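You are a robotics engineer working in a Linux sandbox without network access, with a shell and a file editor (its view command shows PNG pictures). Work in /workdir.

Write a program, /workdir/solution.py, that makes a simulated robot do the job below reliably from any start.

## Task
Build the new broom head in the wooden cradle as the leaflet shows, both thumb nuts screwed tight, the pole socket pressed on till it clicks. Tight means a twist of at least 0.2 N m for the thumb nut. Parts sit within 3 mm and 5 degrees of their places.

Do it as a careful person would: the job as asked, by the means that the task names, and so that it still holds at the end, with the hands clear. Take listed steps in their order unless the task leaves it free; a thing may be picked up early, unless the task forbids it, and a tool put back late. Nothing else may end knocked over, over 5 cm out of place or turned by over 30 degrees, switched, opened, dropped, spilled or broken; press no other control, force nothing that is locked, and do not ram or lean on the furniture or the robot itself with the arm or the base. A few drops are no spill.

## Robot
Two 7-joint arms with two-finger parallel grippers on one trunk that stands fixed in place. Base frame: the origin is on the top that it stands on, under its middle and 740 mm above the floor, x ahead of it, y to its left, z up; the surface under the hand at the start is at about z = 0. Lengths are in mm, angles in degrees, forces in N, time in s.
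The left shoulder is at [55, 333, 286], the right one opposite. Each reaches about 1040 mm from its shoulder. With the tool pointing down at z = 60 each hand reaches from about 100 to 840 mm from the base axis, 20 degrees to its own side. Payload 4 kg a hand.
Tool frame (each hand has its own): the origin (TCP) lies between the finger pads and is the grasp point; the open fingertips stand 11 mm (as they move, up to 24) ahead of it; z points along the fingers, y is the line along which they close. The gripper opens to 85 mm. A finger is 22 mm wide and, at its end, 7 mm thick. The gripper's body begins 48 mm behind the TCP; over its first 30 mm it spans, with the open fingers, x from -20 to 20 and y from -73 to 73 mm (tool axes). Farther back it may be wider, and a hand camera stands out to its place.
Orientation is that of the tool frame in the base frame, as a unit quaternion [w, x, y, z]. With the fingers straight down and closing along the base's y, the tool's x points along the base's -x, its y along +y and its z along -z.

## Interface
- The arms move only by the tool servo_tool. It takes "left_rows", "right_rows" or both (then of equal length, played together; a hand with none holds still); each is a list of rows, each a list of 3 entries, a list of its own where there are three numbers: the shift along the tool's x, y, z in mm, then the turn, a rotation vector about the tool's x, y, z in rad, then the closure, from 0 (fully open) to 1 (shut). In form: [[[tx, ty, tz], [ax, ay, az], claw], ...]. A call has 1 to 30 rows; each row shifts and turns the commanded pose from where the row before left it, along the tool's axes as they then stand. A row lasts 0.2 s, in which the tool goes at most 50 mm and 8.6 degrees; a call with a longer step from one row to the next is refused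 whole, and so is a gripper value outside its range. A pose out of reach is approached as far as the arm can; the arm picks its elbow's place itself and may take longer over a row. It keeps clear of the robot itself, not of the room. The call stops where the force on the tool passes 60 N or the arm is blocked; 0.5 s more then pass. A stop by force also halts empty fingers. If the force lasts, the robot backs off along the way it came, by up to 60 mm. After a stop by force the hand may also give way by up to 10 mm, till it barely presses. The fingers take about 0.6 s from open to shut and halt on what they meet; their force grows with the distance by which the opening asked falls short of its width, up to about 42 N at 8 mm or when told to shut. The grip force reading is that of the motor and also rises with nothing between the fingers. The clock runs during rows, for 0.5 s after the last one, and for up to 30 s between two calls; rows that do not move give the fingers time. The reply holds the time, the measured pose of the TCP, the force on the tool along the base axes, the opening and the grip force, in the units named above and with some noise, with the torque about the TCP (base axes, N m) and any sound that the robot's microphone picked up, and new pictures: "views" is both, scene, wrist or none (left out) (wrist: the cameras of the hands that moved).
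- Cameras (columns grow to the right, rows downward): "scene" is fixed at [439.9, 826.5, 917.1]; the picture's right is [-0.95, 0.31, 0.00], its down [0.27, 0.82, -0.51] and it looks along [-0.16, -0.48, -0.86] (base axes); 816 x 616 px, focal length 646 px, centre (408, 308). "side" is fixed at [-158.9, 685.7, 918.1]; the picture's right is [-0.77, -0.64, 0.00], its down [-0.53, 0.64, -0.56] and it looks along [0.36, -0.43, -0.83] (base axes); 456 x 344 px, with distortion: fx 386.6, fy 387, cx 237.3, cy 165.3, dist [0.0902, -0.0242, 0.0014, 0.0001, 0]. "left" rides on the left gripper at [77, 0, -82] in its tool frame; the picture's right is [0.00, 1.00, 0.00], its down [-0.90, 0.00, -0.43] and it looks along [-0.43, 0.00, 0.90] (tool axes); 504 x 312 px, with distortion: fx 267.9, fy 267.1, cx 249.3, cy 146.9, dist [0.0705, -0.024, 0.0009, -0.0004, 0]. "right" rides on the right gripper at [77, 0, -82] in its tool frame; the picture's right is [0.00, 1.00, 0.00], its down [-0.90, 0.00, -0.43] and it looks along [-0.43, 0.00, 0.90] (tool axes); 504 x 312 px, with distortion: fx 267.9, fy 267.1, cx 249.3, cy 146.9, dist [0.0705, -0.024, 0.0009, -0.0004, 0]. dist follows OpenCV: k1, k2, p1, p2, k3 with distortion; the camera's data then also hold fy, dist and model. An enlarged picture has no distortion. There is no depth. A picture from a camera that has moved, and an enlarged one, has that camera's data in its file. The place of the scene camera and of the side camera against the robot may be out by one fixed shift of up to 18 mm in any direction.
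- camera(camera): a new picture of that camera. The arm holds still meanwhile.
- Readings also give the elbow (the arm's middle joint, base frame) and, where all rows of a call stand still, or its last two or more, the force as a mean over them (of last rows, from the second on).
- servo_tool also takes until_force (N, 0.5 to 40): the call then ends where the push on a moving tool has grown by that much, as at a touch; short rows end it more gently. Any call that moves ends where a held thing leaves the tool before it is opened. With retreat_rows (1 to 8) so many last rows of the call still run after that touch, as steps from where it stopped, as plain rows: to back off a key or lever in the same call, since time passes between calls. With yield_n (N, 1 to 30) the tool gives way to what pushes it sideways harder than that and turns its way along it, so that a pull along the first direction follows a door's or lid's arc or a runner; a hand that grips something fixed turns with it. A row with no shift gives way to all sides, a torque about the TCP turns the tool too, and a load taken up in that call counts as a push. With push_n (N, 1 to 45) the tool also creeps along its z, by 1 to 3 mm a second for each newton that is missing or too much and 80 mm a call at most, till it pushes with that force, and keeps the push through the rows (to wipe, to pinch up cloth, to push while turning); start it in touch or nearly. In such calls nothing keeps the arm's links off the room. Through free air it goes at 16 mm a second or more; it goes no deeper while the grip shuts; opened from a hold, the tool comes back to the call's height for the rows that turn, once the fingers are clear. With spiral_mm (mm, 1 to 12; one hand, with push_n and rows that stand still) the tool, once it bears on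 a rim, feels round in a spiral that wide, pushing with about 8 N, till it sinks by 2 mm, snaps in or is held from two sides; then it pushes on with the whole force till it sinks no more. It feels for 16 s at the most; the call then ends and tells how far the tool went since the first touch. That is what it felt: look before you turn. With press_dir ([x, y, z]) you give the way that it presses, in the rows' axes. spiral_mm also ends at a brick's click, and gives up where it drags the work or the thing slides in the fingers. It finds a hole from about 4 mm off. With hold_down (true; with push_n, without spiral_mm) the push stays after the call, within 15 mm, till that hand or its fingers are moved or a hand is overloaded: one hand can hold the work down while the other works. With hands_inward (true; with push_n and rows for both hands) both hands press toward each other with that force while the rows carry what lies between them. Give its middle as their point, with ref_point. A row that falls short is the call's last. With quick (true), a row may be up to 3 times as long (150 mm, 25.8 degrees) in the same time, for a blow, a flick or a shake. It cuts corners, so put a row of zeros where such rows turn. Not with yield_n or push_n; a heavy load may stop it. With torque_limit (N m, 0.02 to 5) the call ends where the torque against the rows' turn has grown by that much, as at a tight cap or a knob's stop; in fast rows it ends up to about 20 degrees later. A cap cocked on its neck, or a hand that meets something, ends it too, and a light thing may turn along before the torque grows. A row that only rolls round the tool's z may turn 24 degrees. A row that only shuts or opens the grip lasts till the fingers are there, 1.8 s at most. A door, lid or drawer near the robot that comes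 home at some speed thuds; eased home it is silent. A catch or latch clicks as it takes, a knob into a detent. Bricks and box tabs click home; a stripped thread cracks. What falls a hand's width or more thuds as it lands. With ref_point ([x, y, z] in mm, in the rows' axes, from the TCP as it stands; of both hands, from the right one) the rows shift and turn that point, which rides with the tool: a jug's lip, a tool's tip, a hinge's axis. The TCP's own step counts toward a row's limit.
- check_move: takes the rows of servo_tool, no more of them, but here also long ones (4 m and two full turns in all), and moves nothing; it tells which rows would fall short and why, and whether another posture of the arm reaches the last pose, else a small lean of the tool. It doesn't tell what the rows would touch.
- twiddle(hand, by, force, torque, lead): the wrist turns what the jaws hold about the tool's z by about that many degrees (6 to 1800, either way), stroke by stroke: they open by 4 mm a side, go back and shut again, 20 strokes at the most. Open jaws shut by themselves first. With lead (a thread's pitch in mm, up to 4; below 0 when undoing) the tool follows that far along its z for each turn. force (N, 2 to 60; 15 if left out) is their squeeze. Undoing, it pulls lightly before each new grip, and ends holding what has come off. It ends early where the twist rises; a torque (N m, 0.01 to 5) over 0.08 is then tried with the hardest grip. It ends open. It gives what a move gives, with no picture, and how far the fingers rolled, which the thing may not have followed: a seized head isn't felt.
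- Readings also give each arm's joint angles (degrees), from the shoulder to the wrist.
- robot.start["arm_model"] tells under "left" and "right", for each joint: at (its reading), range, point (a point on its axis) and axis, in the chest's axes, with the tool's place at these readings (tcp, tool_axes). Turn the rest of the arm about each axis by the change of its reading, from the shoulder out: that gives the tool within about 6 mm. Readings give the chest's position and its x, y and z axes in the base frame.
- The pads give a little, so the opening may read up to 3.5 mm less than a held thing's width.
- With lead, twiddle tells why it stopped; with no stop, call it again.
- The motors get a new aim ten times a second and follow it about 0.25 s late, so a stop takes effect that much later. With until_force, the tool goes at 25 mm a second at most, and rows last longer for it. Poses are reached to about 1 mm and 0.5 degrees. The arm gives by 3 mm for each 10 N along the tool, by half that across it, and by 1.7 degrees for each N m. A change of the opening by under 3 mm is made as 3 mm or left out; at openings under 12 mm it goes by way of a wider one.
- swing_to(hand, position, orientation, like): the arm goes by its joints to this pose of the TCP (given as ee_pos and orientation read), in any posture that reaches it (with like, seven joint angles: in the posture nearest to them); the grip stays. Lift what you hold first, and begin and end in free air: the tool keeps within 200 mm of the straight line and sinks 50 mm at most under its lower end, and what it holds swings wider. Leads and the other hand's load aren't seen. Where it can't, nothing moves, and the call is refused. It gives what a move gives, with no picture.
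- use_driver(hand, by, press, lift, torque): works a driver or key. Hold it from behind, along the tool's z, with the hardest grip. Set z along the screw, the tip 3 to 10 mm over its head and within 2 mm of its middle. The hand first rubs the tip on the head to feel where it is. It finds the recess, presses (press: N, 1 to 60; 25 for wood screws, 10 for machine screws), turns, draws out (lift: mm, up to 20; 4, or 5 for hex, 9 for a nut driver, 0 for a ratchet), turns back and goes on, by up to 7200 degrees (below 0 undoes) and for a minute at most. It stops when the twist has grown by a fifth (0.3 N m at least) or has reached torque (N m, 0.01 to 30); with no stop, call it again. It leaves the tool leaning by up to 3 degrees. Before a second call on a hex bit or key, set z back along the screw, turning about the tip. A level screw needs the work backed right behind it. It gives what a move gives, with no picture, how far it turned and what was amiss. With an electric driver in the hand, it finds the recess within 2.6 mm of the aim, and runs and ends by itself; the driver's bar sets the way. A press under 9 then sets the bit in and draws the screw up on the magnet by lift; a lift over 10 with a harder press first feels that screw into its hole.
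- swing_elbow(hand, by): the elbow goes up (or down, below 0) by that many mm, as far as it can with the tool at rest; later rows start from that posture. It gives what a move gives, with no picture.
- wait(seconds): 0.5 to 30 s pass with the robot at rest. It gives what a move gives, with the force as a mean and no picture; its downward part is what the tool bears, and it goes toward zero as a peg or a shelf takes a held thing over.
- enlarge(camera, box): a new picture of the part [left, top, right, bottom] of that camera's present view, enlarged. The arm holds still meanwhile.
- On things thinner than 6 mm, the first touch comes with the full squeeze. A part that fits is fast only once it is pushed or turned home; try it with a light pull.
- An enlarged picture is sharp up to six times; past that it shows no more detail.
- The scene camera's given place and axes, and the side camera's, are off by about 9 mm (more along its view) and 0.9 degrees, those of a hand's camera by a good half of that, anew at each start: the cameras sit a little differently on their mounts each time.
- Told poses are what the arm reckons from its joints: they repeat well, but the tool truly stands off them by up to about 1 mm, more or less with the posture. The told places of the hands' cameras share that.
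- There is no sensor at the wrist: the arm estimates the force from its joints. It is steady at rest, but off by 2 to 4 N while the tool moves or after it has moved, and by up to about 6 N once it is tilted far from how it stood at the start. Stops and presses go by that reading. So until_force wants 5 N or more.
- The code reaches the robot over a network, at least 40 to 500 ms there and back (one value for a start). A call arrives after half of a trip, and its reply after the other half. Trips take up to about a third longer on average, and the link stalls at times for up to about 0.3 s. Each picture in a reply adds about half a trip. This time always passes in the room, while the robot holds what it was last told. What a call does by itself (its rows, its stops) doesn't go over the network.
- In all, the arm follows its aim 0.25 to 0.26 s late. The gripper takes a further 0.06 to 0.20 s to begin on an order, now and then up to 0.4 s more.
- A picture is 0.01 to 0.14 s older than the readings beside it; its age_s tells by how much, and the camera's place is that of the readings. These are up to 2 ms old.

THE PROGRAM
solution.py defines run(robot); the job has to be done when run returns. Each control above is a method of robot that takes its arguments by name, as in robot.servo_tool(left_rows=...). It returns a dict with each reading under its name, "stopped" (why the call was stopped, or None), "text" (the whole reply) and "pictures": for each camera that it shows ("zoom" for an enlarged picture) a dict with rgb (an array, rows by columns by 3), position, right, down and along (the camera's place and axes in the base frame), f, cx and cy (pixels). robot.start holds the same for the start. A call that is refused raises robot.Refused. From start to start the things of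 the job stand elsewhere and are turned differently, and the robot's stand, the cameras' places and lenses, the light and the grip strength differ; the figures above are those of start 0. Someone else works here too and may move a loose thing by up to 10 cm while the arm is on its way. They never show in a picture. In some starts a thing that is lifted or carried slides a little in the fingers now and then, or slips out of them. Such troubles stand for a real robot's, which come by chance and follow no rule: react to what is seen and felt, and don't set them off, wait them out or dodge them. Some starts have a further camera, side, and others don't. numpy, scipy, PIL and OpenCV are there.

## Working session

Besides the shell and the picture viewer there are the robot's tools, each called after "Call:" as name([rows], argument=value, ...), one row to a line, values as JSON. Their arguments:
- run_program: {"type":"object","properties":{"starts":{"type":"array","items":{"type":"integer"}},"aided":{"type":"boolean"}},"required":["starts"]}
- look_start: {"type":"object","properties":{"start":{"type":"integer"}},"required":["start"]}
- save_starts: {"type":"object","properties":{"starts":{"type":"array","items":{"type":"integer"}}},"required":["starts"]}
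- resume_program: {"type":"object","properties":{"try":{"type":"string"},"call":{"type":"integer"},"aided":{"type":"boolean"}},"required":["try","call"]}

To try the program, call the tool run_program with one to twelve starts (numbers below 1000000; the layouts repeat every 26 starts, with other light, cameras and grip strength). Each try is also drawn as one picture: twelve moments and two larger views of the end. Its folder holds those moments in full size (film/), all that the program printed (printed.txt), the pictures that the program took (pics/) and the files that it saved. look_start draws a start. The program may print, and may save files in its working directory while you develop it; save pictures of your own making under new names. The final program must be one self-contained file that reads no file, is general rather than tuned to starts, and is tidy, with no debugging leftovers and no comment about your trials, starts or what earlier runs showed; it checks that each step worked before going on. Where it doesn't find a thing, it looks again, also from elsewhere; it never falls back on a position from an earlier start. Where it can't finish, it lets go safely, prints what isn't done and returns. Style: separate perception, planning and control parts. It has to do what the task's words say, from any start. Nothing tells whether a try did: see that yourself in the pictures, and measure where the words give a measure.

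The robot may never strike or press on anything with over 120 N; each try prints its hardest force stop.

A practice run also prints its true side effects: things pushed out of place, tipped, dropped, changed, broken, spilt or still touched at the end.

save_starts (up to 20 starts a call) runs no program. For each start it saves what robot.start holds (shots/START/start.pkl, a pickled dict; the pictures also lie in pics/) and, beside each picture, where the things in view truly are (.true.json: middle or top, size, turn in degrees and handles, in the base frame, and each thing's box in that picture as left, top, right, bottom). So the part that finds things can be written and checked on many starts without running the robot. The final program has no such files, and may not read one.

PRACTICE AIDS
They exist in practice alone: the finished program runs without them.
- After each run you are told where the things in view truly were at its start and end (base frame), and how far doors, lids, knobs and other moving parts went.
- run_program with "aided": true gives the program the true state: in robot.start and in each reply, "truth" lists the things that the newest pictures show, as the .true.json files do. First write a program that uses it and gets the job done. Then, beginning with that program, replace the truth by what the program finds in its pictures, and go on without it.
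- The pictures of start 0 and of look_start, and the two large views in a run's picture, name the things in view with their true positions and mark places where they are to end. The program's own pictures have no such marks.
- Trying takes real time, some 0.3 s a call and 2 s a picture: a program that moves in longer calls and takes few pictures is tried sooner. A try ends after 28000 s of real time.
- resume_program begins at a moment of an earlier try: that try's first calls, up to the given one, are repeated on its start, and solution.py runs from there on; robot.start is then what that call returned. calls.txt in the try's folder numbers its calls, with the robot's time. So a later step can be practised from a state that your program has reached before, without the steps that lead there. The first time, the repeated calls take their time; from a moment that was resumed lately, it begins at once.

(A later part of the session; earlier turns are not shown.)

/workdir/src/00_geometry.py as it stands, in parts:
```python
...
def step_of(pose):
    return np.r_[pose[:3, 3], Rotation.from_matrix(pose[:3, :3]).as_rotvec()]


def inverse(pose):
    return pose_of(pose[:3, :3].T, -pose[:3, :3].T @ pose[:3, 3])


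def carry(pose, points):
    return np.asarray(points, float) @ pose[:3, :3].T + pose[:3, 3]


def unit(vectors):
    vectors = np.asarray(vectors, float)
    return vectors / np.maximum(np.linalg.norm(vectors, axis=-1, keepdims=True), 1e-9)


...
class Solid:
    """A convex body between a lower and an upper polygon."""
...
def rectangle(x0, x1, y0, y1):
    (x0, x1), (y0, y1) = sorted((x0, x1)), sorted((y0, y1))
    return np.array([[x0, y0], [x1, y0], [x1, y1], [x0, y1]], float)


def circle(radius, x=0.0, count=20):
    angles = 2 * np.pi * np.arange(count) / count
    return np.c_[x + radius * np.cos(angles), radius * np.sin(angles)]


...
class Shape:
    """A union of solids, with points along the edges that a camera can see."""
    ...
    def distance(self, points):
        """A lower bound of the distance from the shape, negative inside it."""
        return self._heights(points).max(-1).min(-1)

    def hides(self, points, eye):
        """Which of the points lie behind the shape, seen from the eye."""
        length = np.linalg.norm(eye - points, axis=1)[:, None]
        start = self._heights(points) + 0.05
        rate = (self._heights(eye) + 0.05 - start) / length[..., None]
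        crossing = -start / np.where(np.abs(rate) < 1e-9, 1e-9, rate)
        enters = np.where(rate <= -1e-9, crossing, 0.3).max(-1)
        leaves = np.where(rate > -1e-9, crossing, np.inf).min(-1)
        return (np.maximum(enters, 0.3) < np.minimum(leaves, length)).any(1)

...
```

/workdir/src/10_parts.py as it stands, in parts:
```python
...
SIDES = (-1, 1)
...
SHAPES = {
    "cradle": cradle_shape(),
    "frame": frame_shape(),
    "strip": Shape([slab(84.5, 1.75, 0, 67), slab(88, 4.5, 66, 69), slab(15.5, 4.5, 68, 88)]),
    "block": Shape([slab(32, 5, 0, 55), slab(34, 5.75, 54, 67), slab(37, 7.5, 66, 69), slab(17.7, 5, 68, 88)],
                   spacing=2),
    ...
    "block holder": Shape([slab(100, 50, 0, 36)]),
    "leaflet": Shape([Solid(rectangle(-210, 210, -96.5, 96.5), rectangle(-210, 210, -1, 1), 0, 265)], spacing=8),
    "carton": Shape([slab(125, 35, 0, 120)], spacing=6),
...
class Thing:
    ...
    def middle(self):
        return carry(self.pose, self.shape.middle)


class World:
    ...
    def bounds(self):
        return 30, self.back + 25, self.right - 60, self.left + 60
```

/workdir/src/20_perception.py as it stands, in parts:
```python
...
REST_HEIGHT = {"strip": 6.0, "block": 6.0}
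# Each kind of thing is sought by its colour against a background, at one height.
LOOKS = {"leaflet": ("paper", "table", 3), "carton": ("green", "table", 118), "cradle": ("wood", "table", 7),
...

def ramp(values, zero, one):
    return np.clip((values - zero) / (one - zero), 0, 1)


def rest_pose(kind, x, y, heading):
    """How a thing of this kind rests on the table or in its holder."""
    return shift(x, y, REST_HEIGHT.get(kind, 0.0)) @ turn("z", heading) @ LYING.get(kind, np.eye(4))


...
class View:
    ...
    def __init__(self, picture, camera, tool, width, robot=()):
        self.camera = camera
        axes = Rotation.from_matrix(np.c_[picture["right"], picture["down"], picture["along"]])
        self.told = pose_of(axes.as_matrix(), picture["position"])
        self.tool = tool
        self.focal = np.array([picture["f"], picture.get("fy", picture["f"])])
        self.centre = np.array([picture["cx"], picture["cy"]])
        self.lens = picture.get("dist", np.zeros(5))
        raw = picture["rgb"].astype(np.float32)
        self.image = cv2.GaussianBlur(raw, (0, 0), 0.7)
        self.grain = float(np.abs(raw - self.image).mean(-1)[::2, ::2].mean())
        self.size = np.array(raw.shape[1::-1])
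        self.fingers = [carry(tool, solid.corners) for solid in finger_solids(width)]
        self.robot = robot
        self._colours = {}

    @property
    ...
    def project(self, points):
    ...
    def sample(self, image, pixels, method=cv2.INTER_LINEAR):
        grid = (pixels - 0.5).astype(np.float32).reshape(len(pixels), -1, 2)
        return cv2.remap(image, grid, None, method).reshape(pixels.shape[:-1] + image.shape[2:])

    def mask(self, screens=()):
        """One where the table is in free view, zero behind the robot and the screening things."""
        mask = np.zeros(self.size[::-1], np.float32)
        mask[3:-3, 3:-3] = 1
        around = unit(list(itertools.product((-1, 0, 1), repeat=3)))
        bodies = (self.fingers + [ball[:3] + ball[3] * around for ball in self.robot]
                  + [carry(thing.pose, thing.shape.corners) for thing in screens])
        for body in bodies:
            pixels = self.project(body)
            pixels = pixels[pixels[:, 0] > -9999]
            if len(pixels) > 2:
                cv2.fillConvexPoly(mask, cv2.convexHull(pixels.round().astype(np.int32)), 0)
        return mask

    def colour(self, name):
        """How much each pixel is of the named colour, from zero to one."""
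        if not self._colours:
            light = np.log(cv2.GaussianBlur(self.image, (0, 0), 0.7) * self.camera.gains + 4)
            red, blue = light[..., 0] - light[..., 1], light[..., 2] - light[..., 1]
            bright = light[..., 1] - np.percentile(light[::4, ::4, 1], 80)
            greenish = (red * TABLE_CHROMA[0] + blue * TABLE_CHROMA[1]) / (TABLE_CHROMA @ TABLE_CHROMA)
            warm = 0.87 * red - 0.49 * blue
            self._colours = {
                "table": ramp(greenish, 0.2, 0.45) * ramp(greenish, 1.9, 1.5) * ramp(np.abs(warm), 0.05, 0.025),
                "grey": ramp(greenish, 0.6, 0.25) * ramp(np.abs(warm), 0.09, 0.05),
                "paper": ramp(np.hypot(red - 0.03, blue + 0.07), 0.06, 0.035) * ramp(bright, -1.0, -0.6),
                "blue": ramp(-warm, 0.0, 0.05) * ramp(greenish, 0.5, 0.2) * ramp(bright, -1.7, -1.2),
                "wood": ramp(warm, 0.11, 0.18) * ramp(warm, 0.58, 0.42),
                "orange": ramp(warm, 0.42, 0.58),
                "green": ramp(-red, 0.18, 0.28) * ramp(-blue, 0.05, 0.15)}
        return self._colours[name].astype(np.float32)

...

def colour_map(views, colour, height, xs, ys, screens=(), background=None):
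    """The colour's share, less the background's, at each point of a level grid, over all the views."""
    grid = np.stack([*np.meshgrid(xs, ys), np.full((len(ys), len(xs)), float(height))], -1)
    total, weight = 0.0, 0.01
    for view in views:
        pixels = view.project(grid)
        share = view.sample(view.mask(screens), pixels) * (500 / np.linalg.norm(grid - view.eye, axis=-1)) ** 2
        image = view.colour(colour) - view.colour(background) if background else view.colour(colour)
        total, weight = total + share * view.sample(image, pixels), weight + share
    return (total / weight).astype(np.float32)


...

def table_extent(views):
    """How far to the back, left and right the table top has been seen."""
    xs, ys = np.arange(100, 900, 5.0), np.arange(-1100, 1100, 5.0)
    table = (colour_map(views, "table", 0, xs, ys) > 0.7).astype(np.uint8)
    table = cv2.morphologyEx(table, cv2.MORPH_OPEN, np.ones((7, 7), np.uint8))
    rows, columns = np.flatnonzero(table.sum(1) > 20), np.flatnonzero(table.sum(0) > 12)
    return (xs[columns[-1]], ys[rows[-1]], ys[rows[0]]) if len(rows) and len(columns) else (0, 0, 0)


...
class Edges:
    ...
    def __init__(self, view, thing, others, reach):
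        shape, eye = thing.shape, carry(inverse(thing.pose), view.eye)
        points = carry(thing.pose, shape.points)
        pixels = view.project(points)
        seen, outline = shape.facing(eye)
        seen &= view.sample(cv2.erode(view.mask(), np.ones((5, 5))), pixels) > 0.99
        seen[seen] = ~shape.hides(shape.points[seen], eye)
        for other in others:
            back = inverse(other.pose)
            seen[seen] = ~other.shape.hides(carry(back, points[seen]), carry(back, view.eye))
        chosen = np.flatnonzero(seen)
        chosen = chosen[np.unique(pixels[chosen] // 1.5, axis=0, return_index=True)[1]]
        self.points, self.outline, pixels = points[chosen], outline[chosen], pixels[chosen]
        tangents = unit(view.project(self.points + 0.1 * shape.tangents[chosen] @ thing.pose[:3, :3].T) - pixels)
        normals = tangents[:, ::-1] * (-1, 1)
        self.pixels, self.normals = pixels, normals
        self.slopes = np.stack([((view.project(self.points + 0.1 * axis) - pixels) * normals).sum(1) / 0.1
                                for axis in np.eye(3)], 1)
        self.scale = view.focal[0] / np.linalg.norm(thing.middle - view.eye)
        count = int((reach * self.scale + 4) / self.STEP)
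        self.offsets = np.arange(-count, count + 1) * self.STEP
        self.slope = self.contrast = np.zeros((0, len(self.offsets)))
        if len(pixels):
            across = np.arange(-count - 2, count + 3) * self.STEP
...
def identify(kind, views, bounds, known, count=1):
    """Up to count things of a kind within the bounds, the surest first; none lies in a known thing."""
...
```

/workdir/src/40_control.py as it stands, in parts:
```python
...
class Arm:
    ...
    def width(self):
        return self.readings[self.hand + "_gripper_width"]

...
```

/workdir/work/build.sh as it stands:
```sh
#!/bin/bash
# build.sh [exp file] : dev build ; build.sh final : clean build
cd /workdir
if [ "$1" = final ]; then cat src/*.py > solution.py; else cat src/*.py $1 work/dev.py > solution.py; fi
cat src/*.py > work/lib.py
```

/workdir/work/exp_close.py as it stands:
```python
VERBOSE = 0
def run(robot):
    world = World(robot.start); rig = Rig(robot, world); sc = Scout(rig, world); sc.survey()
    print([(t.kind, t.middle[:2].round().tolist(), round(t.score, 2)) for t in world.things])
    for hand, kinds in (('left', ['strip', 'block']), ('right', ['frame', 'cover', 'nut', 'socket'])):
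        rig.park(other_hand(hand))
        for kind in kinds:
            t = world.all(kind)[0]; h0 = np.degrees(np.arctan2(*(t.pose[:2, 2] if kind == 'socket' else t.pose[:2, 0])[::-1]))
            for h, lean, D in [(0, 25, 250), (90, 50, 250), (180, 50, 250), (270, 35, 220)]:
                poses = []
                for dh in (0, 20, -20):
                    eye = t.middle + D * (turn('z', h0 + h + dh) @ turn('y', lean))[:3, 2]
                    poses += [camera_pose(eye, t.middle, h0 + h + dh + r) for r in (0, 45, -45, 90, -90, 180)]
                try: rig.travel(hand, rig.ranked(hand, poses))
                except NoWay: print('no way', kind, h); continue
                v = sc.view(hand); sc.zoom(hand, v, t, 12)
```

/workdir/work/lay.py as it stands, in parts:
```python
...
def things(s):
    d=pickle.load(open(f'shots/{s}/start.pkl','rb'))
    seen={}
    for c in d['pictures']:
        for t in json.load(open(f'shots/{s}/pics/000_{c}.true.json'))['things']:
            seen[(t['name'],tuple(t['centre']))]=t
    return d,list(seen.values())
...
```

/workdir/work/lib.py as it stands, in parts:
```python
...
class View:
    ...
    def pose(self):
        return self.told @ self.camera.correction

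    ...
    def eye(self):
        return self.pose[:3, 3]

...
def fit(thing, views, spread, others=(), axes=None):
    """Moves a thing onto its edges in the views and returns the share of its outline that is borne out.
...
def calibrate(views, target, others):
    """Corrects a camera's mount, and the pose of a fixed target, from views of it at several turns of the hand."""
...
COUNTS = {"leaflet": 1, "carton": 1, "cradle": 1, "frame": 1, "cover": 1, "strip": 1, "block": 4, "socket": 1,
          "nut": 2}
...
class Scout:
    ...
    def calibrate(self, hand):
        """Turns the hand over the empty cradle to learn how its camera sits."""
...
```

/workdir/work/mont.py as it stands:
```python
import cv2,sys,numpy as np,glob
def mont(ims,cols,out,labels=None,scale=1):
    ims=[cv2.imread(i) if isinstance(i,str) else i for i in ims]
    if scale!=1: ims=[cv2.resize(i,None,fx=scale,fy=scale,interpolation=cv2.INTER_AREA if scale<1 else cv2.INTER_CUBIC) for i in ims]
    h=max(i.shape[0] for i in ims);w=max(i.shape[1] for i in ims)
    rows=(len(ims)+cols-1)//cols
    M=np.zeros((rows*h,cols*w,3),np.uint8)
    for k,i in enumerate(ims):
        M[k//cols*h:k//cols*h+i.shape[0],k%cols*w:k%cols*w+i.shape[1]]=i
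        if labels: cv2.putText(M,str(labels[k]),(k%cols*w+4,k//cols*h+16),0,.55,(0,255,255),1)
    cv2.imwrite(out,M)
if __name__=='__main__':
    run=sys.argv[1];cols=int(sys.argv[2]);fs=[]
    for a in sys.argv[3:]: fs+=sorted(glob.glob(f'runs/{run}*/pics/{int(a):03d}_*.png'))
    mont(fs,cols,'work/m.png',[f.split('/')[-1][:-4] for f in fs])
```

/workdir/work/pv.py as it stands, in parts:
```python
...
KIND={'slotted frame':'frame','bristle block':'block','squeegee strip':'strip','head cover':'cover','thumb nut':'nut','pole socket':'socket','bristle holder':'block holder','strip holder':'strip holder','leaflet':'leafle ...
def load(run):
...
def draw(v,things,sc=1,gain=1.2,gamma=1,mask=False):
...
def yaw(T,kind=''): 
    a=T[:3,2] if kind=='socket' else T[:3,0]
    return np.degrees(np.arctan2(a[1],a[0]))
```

View /workdir/work/m.png

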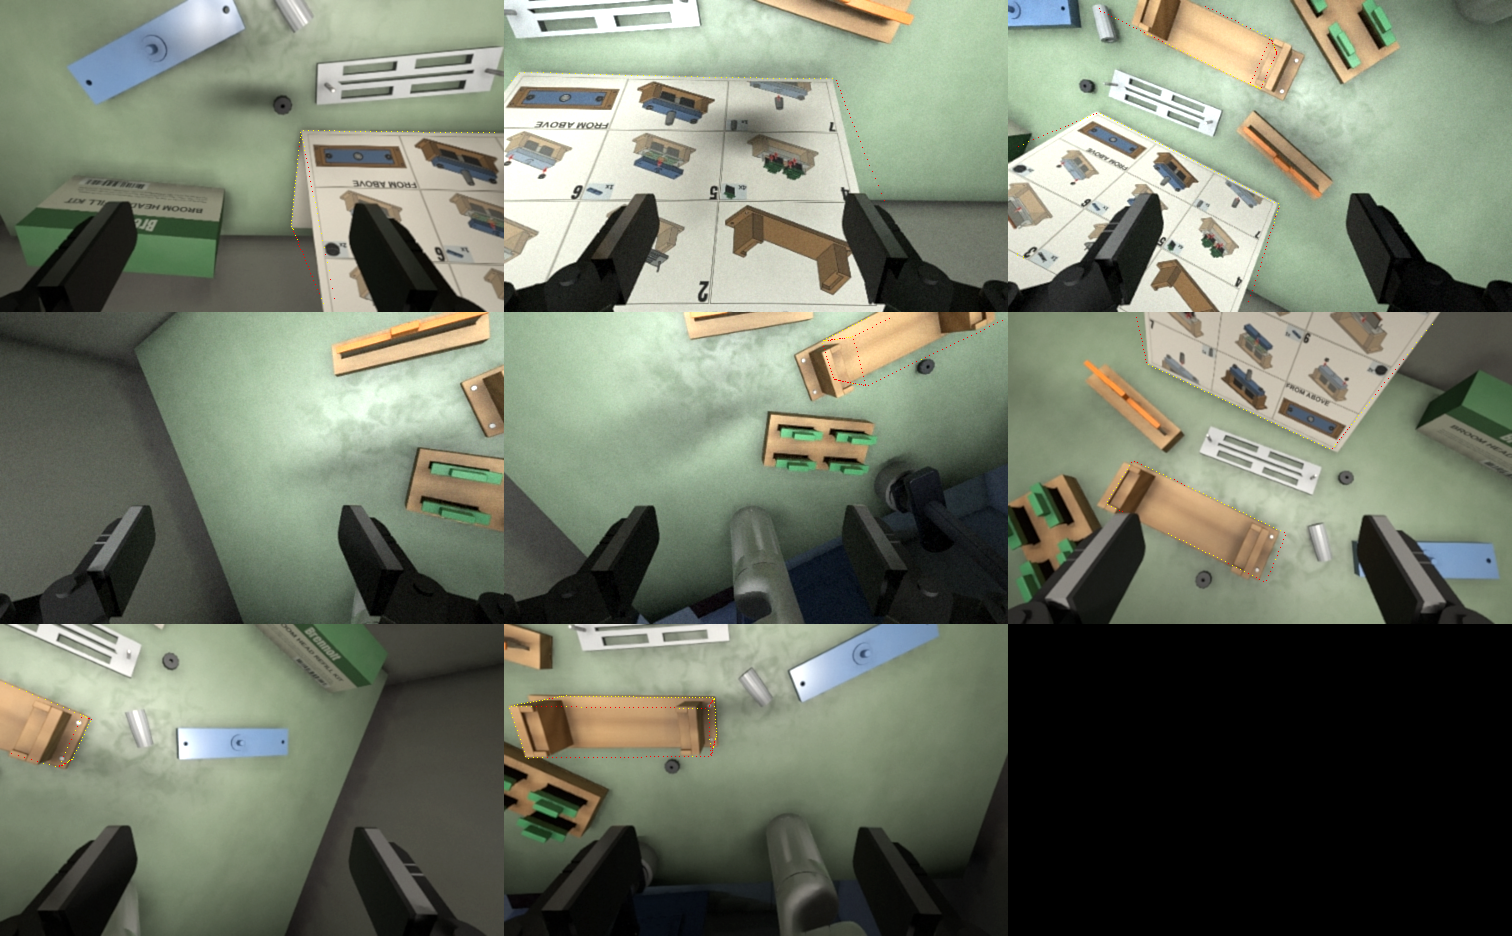

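```bash
cd /workdir/src && python3 - <<'E'
p='20_perception.py';s=open(p).read()
a=s.index("def colour_map");b=s.index("def table_extent")
s=s[:a]+'''def colour_maps(views, colours, height, xs, ys, screens=()):
    """The share of each colour at each point of a level grid, over all the views."""
    grid = np.stack([*np.meshgrid(xs, ys), np.full((len(ys), len(xs)), float(height))], -1)
    totals, weight = np.zeros((len(colours), len(ys), len(xs))), 0.01
    for view in views:
        pixels = view.project(grid)
        share = view.sample(view.mask(screens), pixels) * 500 ** 2 / ((grid - view.eye) ** 2).sum(-1)
        totals += [share * view.sample(view.colour(colour), pixels) for colour in colours]
        weight = weight + share
    return (totals / weight).astype(np.float32)


def propose(kind, views, bounds, screens, count):
    """Likely resting poses of a kind of thing within bounds (x0, x1, y0, y1), with their colour scores."""
    colour, background, height, cell = LOOKS[kind]
    shape, rest = SHAPES[kind], rest_pose(kind, 0, 0, 0)
    extent = np.linalg.norm(np.ptp(carry(rest, shape.corners)[:, :2], axis=0)) / 2
    half = int(extent / cell) + 4
    xs, ys = (np.arange(low - half * cell, high + (half + 1) * cell, cell) for low, high in (bounds[:2], bounds[2:]))
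    own, behind = colour_maps(views, (colour, background), height, xs, ys, screens)
    offsets = np.arange(-half, half + 1) * cell
    grid = np.stack([*np.meshgrid(offsets, offsets), np.full((len(offsets),) * 2, float(height))], -1)
    inside = shape.distance(carry(inverse(rest), grid)) < 0
    around = (cv2.distanceTransform((~inside).astype(np.uint8), cv2.DIST_L2, 3) <= 3) & ~inside
    pattern = (inside / inside.sum() - around / around.sum()).astype(np.float32)
    headings = [0.0] if kind == "nut" else np.arange(0, 180, np.clip(np.degrees(1.5 * cell / extent), 3, 10))
    scores = []
    for heading in headings:
        turned = cv2.warpAffine(pattern, cv2.getRotationMatrix2D((half, half), -heading, 1), pattern.shape)
        scores.append(np.sqrt(np.maximum(cv2.matchTemplate(own, turned, cv2.TM_CCORR), 0)
                              * np.maximum(cv2.matchTemplate(behind, -turned, cv2.TM_CCORR), 0.1)))
    scores = np.array(scores)
    best, found = scores.max(0), []
    for _ in range(count):
        row, column = np.unravel_index(best.argmax(), best.shape)
        heading = headings[scores[:, row, column].argmax()]
        found.append((float(best[row, column]), rest_pose(kind, xs[column + half], ys[row + half], heading)))
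        cv2.circle(best, (int(column), int(row)), int(np.clip(extent, 20, 38) / cell), -1, -1)
    return found


'''+s[b:]
s=s.replace('colour_map(views, "table", 0, xs, ys) > 0.7','colour_maps(views, ["table"], 0, xs, ys)[0] > 0.7')
a=s.index("# Each kind of thing is sought");b=s.index("def ramp")
s=s[:a]+'''# Each kind of thing is sought by its colour against a background, at one height, on a grid of some width.
LOOKS = {"leaflet": ("paper", "table", 3, 8), "carton": ("green", "table", 118, 6), "cradle": ("wood", "table", 7, 5),
         "frame": ("grey", "table", 11, 3), "strip": ("orange", "wood", 74, 3), "block": ("green", "wood", 74, 3),
         "cover": ("blue", "table", 25, 4), "nut": ("grey", "table", 13, 3), "socket": ("grey", "table", 15, 3)}


'''+s[b:]
# cache the robot mask
a=s.index("    def mask(self");b=s.index("    def colour(self")
s=s[:a]+'''    def _blank(self, mask, bodies):
        for body in bodies:
            pixels = self.project(body)
            pixels = pixels[pixels[:, 0] > -9999]
            if len(pixels) > 2:
                cv2.fillConvexPoly(mask, cv2.convexHull(pixels.round().astype(np.int32)), 0)
        return mask

    def mask(self, screens=()):
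        """One where the table is in free view, zero behind the robot and the screening things."""
        if self._masked_for is not self.camera.correction:
            self._masked_for = self.camera.correction
            around = unit(list(itertools.product((-1, 0, 1), repeat=3)))
            self._mask = self._blank(np.pad(np.ones(self.size[::-1] - 10, np.float32), 5),
                                     self.fingers + [ball[:3] + ball[3] * around for ball in self.robot])
        return self._blank(self._mask.copy(), [carry(thing.pose, thing.shape.corners) for thing in screens])

'''+s[b:]
s=s.replace("        self._colours = {}\n","        self._colours, self._mask, self._masked_for = {}, None, None\n")
s=s.replace("view.sample(cv2.erode(view.mask(), np.ones((5, 5))), pixels)","view.sample(view.mask(), pixels)")
s=s.replace('''        seen[seen] = ~shape.hides(shape.points[seen], eye)
        for other in others:
            back = inverse(other.pose)
            seen[seen] = ~other.shape.hides(carry(back, points[seen]), carry(back, view.eye))
        chosen = np.flatnonzero(seen)
        chosen = chosen[np.unique(pixels[chosen] // 1.5, axis=0, return_index=True)[1]]
''','''        chosen = np.flatnonzero(seen)
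        for body in [thing, *others]:
            back = inverse(body.pose)
            chosen = chosen[~body.shape.hides(carry(back, points[chosen]), carry(back, view.eye))]
        chosen = chosen[np.unique(pixels[chosen] // 2 @ (1, 1000), return_index=True)[1]]
''')
open(p,'w').write(s)
p='00_geometry.py';s=open(p).read()
s=s.replace('''        length = np.linalg.norm(eye - points, axis=1)[:, None]
        start''','''        length = np.linalg.norm(eye - points, axis=1)[:, None]
        off_line = np.linalg.norm(np.cross(self.middle - points, eye - points), axis=1) / length[:, 0]
        if not (off_line < np.linalg.norm(self.high - self.middle)).any():
            return np.zeros(len(points), bool)
        start''')
open(p,'w').write(s)
p='10_parts.py';s=open(p).read()
s=s.replace('''Shape([Solid(rectangle(-210, 210, -96.5, 96.5), rectangle(-210, 210, -1, 1), 0, 265)], spacing=8),''','''Shape([Solid(rectangle(-210, 210, side * 95.5, side * 96.5), rectangle(-210, 210, 0, side), 0, 265)
                      for side in SIDES], spacing=8),''')
open(p,'w').write(s)
E
cd ..; work/build.sh work/exp_close.py
cat > /tmp/d.py <<'E'
import sys; sys.path.insert(0,'/workdir/work')
from pv import *
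import cProfile,pstats
def main():
  for run in sorted(glob.glob('/workdir/runs/009*'))+glob.glob('/workdir/runs/008_start0')+glob.glob('/workdir/runs/010*'):
    run=run.split('/')[-1]
    L,views,truth=load(run);views=views[:8];t0=time.time();print(run[9:],end=' ');things=[]
    for kind in COUNTS:
        f=identify(kind,views,(30,740,-760,900),things,COUNTS[kind]+(kind in('nut','socket')));things+=f[:COUNTS[kind]];out=[]
        for th in f:
            d=[np.linalg.norm(th.middle[:2]-t['centre'][:2]) for t in truth if KIND[t['name']]==kind]
            out.append('%.0f(%s)'%(th.score*100,'%.0f'%min(d) if d else '%.0f,%.0f'%tuple(th.middle[:2])))
        print(kind[:3],*out,end='|')
    print('%.0fs'%(time.time()-t0))
cProfile.run('main()','/tmp/prof');pstats.Stats('/tmp/prof').sort_stats('tottime').print_stats(8)
E
python3 /tmp/d.py
```

```text
12 lea|car 13(3)|cra 35(301,-39)|fra 37(1)|cov 31(3)|str 41(2)|blo 36(0) 31(1) 24(2) 23(1)|soc 29(3) 16(191)|nut 36(3) 31(2) 13(71)|6s
13 lea|car 19(12)|cra 29(295,-91)|fra 37(5)|cov 29(5)|str 16(12)|blo 27(7) 24(7) 24(6) 22(7)|soc 42(9) 20(511)|nut 47(8) 36(4)|6s
16 lea|car 24(4)|cra 34(201,208)|fra 38(4)|cov 33(5)|str 33(6)|blo 38(2) 38(4) 34(6) 32(3)|soc 35(8) 15(384)|nut 37(3) 34(6)|5s
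17 lea|car 21(663,-235)|cra 38(303,210)|fra 37(3)|cov 30(3)|str 38(2)|blo 40(2) 31(4) 28(3) 24(3)|soc 40(2) 18(587)|nut 35(4) 33(3) 13(514)|5s
19 lea|car 19(614,-477)|cra 27(253,-49)|fra 19(8)|cov 24(9)|str 23(10)|blo 21(8) 18(8) 13(8) 9(10)|soc 30(7)|nut 27(2) 24(11)|6s
2 lea|car 20(11)|cra 22(297,305)|fra 24(10)|cov 22(7)|str 26(9)|blo 22(11) 21(11) 16(12) 13(10)|soc 26(10) 15(164)|nut 38(10) 25(10)|5s
3 lea|car 13(5)|cra 29(294,-89)|fra 27(7)|cov 38(7)|str 32(3)|blo 31(3) 24(4) 22(2) 21(3)|soc 32(7)|nut 40(8) 31(3)|6s
4 lea|car 22(3)|cra 29(250,263)|fra 46(5)|cov 32(4)|str 33(2)|blo 24(3) 23(4) 23(4) 21(3)|soc 32(1) 15(116)|nut 32(4) 31(1)|6s
5 lea|car 15(9)|cra 27(295,-89)|fra 35(7)|cov 37(5)|str 10(7)|blo 28(9) 26(7) 18(12) 15(9)|soc 29(4) 15(1125)|nut 37(4) 33(5)|6s
8 lea|car 21(665,-225)|cra 28(309,208)|fra 20(9)|cov 25(7)|str 51(9)|blo 31(8) 29(9) 24(10) 21(8)|soc 31(5) 16(388)|nut 20(7) 19(10)|5s
0 lea|car|cra 30(294,311)|fra 24(6)|cov 21(8)|str 15(4)|blo 19(5) 18(6) 15(8) 13(7)|soc 21(7)|nut 15(8)|5s
4 lea|car 23(4)|cra 29(249,263)|fra 43(6)|cov 31(4)|str 33(2)|blo 24(3) 23(4) 23(3) 21(3)|soc 30(1) 16(116)|nut 34(3) 32(2) 13(83)|6s
3 lea|car 13(5)|cra 30(294,-90)|fra 30(4)|cov 39(6)|str 33(3)|blo 28(3) 24(3) 22(2) 20(3)|soc 35(7)|nut 50(7) 29(4)|6s
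12 lea|car 13(3)|cra 36(301,-40)|fra 37(2)|cov 36(6)|str 41(1)|blo 36(1) 27(2) 24(1) 20(1)|soc 28(4) 17(331)|nut 38(4) 36(3) 12(71)|6s
Sun Jan  3 02:00:47 2027    /tmp/prof

         18885795 function calls (18885539 primitive calls) in 80.873 seconds

   Ordered by: internal time
   List reduced from 412 to 8 due to restriction <8>

   ncalls  tottime  percall  cumtime  percall filename:lineno(function)
    11144   12.918    0.001   12.918    0.001 {matchTemplate}
   430003   12.697    0.000   12.697    0.000 {method 'reduce' of 'numpy.ufunc' objects}
    90776    8.540    0.000   12.503    0.000 /workdir/work/lib.py:349(project)
    26192    5.824    0.000    5.824    0.000 {remap}
    15456    5.511    0.000   40.328    0.003 /workdir/work/lib.py:467(__init__)
    86376    3.436    0.000   13.661    0.000 /workdir/work/lib.py:157(hides)
     5060    2.844    0.001    4.129    0.001 /workdir/work/lib.py:505(agreement)
   324887    2.581    0.000    2.647    0.000 /workdir/work/lib.py:56(carry)

/workdir/work/lib.py:434: RuntimeWarning: invalid value encountered in divide
  pattern = (inside / inside.sum() - around / around.sum()).astype(np.float32)
```

```bash
cd /workdir; python3 - <<'E'
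p='src/10_parts.py';s=open(p).read()
s=s.replace('''Shape([Solid(rectangle(-210, 210, side * 95.5, side * 96.5), rectangle(-210, 210, 0, side), 0, 265)
                      for side in SIDES], spacing=8),''','''Shape([Solid(rectangle(-210, 210, -96.5, 96.5), rectangle(-210, 210, -1, 1), 0, 265)], spacing=8),''')
open(p,'w').write(s)
E
work/build.sh work/exp_close.py
cat > /tmp/d.py <<'E'
import sys; sys.path.insert(0,'/workdir/work')
from pv import *
ims=[]
for run,c in (('010_start3',(300,-90)),('010_start4',(250,260))):
    L,views,truth=load(run)
    for h,vs in(('right',views[8:14]),('left',views[14:20])):
        cam=vs[0].camera
        for name,sub in (('all',vs),('first4',vs[:4]),('last4',vs[2:]),('+survey',vs+[v for v in views[:8] if v.hand==h])):
            cam.correction=np.eye(4);cr=Thing('cradle',rest_pose('cradle',c[0]+3,c[1]-3,-89))
            su=calibrate(sub,cr,[]);print(run,h,name,round(su,2),step_of(cam.correction)*[1,1,1,57.3,57.3,57.3],cr.pose[:3,3],round(yaw(cr.pose),2))
            if name=='all':
                for v in vs+[v for v in views[:8] if v.hand==h]:
                    t=Thing('cradle',cr.pose);su=fit(t,[v],[2,2,2,.5,.5,.5]);print('      ',v.tool[:3,3],round(su,2),step_of(inverse(cr.pose)@t.pose)*[1,1,1,57.3,57.3,57.3]) if su>.3 else 0
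                if run=='010_start3' and h=='right': ims+=[draw(v,[cr],2) for v in vs[:4]]
mont(ims,2,'/workdir/work/m.png')
E
python3 /tmp/d.py
```

```text
010_start3 right all 0.69 [-2.47 -2.08  3.11  0.77  0.13 -0.1 ] [300.15 -89.61  -0.  ] -90.12
       [295.1 -89.3 250. ] 0.78 [-1.53  0.58 -4.08  0.21  0.92  0.15]
       [295.3 -89.5 159.7] 0.77 [-0.39  0.45  1.31  0.28  0.19  0.08]
       [295.5 -89.7 250. ] 0.77 [ 1.66 -0.31 -3.91 -0.04 -0.75  0.  ]
       [295.3 -89.6 160.1] 0.73 [ 0.78 -0.36  0.9  -0.15 -0.15  0.14]
       [296.8  -9.9 199.6] 0.77 [-0.59  0.38 -1.28  0.88  0.52 -0.  ]
       [ 293.8 -170.   200. ] 0.77 [-0.98 -0.21 -0.89 -0.24  0.5  -0.07]
       [ 331.6 -138.6  407.7] 0.61 [-1.43  2.22  0.3   0.62  0.11  0.01]
       [ 313.7 -290.7  428.8] 0.68 [-1.76 -1.15 -2.04 -0.26 -0.3   0.34]
       [ 328.6 -235.1  412.7] 0.67 [-2.29  0.58 -1.09 -0.85  0.6   0.04]
010_start3 right first4 0.45 [-1.87  4.99 -0.86  1.88  0.02  0.31] [300.17 -89.73  -0.  ] -90.41
010_start3 right last4 0.61 [-5.67 -0.3   1.37  1.3   0.82 -0.83] [300.13 -89.12   0.  ] -89.24
010_start3 right +survey 0.0 [-2.58 -3.45  3.91  0.43  0.22  0.05] [300.12 -89.62  -0.  ] -90.13
010_start3 left all 0.73 [-1.76  1.26 -0.6   0.17  0.24 -0.54] [300.21 -89.87   0.  ] -89.98
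       [300.1 -89.9 249.7] 0.81 [ 0.07 -0.03 -0.2   0.01  0.17  0.06]
       [300.2 -90.2 159.6] 0.78 [ 0.82 -0.46  0.93 -0.25 -0.35 -0.  ]
       [299.8 -90.6 250.1] 0.79 [-0.13  0.04 -0.3   0.23 -0.11  0.06]
       [300.5 -90.  159.8] 0.76 [ 0.44  0.25 -0.15 -0.17  0.2  -0.25]
       [300.2 -10.5 200.4] 0.73 [-0.21  0.21  0.43  0.01  0.12 -0.1 ]
       [ 300.7 -170.2  199.9] 0.74 [ 0.06 -0.02  0.25 -0.16  0.    0.01]
       [392.  138.5 421.6] 0.73 [-1.1   0.53 -1.51 -0.25  0.4   0.02]
       [331.9 250.9 413.1] 0.77 [-0.13  0.08  2.04  0.14 -0.46 -0.12]
010_start3 left first4 0.75 [-1.16  0.84 -0.86  0.08 -0.    0.21] [300.15 -89.9   -0.  ] -90.77
010_start3 left last4 0.71 [-0.88  0.5  -0.85  0.05  0.04 -0.35] [300.41 -89.81   0.  ] -90.22
010_start3 left +survey 0.0 [-1.48  1.71 -0.65  0.26  0.19 -0.52] [300.2  -89.85  -0.01] -90.0
010_start4 right all 0.72 [-1.24 -0.66 -1.27 -0.26  0.5  -0.14] [249.91 260.27   0.  ] -90.11
       [248.4 262.8 249.7] 0.78 [-0.74  0.4  -0.37  0.08  0.06  0.15]
       [248.9 262.7 160. ] 0.72 [ 0.05  0.13 -0.17  0.15  0.08 -0.03]
       [248.9 262.7 250.3] 0.74 [-0.23  0.17  0.19 -0.07  0.42  0.13]
       [249.  262.2 160.1] 0.72 [ 0.05 -0.16  0.13 -0.06  0.01 -0.04]
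       [248.9 342.9 199.9] 0.79 [-0.5  -0.1   0.36  0.08  0.49  0.09]
       [248.7 182.4 200.2] 0.76 [ 0.06  0.04  0.56 -0.01 -0.21  0.05]
       [374.4  36.4 308.1] 0.85 [-0.92 -1.05  0.2   0.15  0.04 -0.13]
       [ 331.5 -139.   407.5] 0.71 [-1.5   1.64  2.26  0.23  0.74 -0.34]
       [ 331.7 -251.   412.9] 0.69 [-4.34 -0.56  0.38 -0.03  0.97  0.1 ]
010_start4 right first4 0.72 [-0.8  -0.67 -1.24 -0.27  0.32  0.43] [249.91 260.2    0.  ] -90.73
010_start4 right last4 0.72 [-0.45 -0.59 -0.97 -0.24  0.33 -0.14] [249.87 260.42   0.  ] -90.17
010_start4 right +survey 0.0 [-1.61 -1.55 -1.28 -0.48  0.57 -0.12] [249.91 260.29   0.01] -90.13
010_start4 left all 0.71 [ 0.12 -5.66 -2.34 -0.35 -0.2  -0.66] [249.9  260.43  -0.  ] -89.98
       [249.7 259.9 250.3] 0.75 [ 0.03 -0.24 -0.04 -0.06 -0.09 -0.03]
       [250.1 260.3 160.3] 0.79 [ 0.07  0.18  0.46 -0.3  -0.19  0.25]
       [249.9 259.9 250.1] 0.75 [-0.17  0.07 -0.36  0.12  0.19 -0.03]
       [250.3 260.  160.1] 0.74 [-0.24 -0.15  0.67  0.37  0.6   0.23]
       [249.8 340.4 199.5] 0.76 [ 0.04 -0.19 -0.1  -0.35  0.23 -0.05]
       [250.4 180.3 199.9] 0.72 [ 0.09  0.09  0.57  0.07 -0.13 -0.09]
       [169.1 662.8 359.2] 0.72 [ 3.95  2.03 -0.01  0.22 -0.94 -0.  ]
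       [331.7 138.6 408.2] 0.73 [ 0.06  0.24  2.18  0.11 -0.34 -0.09]
       [313.8 290.5 428.7] 0.72 [-0.53  0.71  0.81  0.42 -0.14  0.08]
       [328.7 234.9 413.3] 0.75 [-0.96  0.03  1.11  0.1   0.31  0.01]
010_start4 left first4 0.73 [ 1.1  -5.6  -2.31 -0.35 -0.42 -0.47] [249.84 260.44  -0.  ] -90.19
010_start4 left last4 0.71 [ 0.12 -5.72 -2.47 -0.35 -0.19 -0.6 ] [249.96 260.45  -0.  ] -90.06
010_start4 left +survey 0.7 [-0.64 -5.45 -2.3  -0.3  -0.04 -0.59] [249.93 260.44   0.  ] -90.01
```

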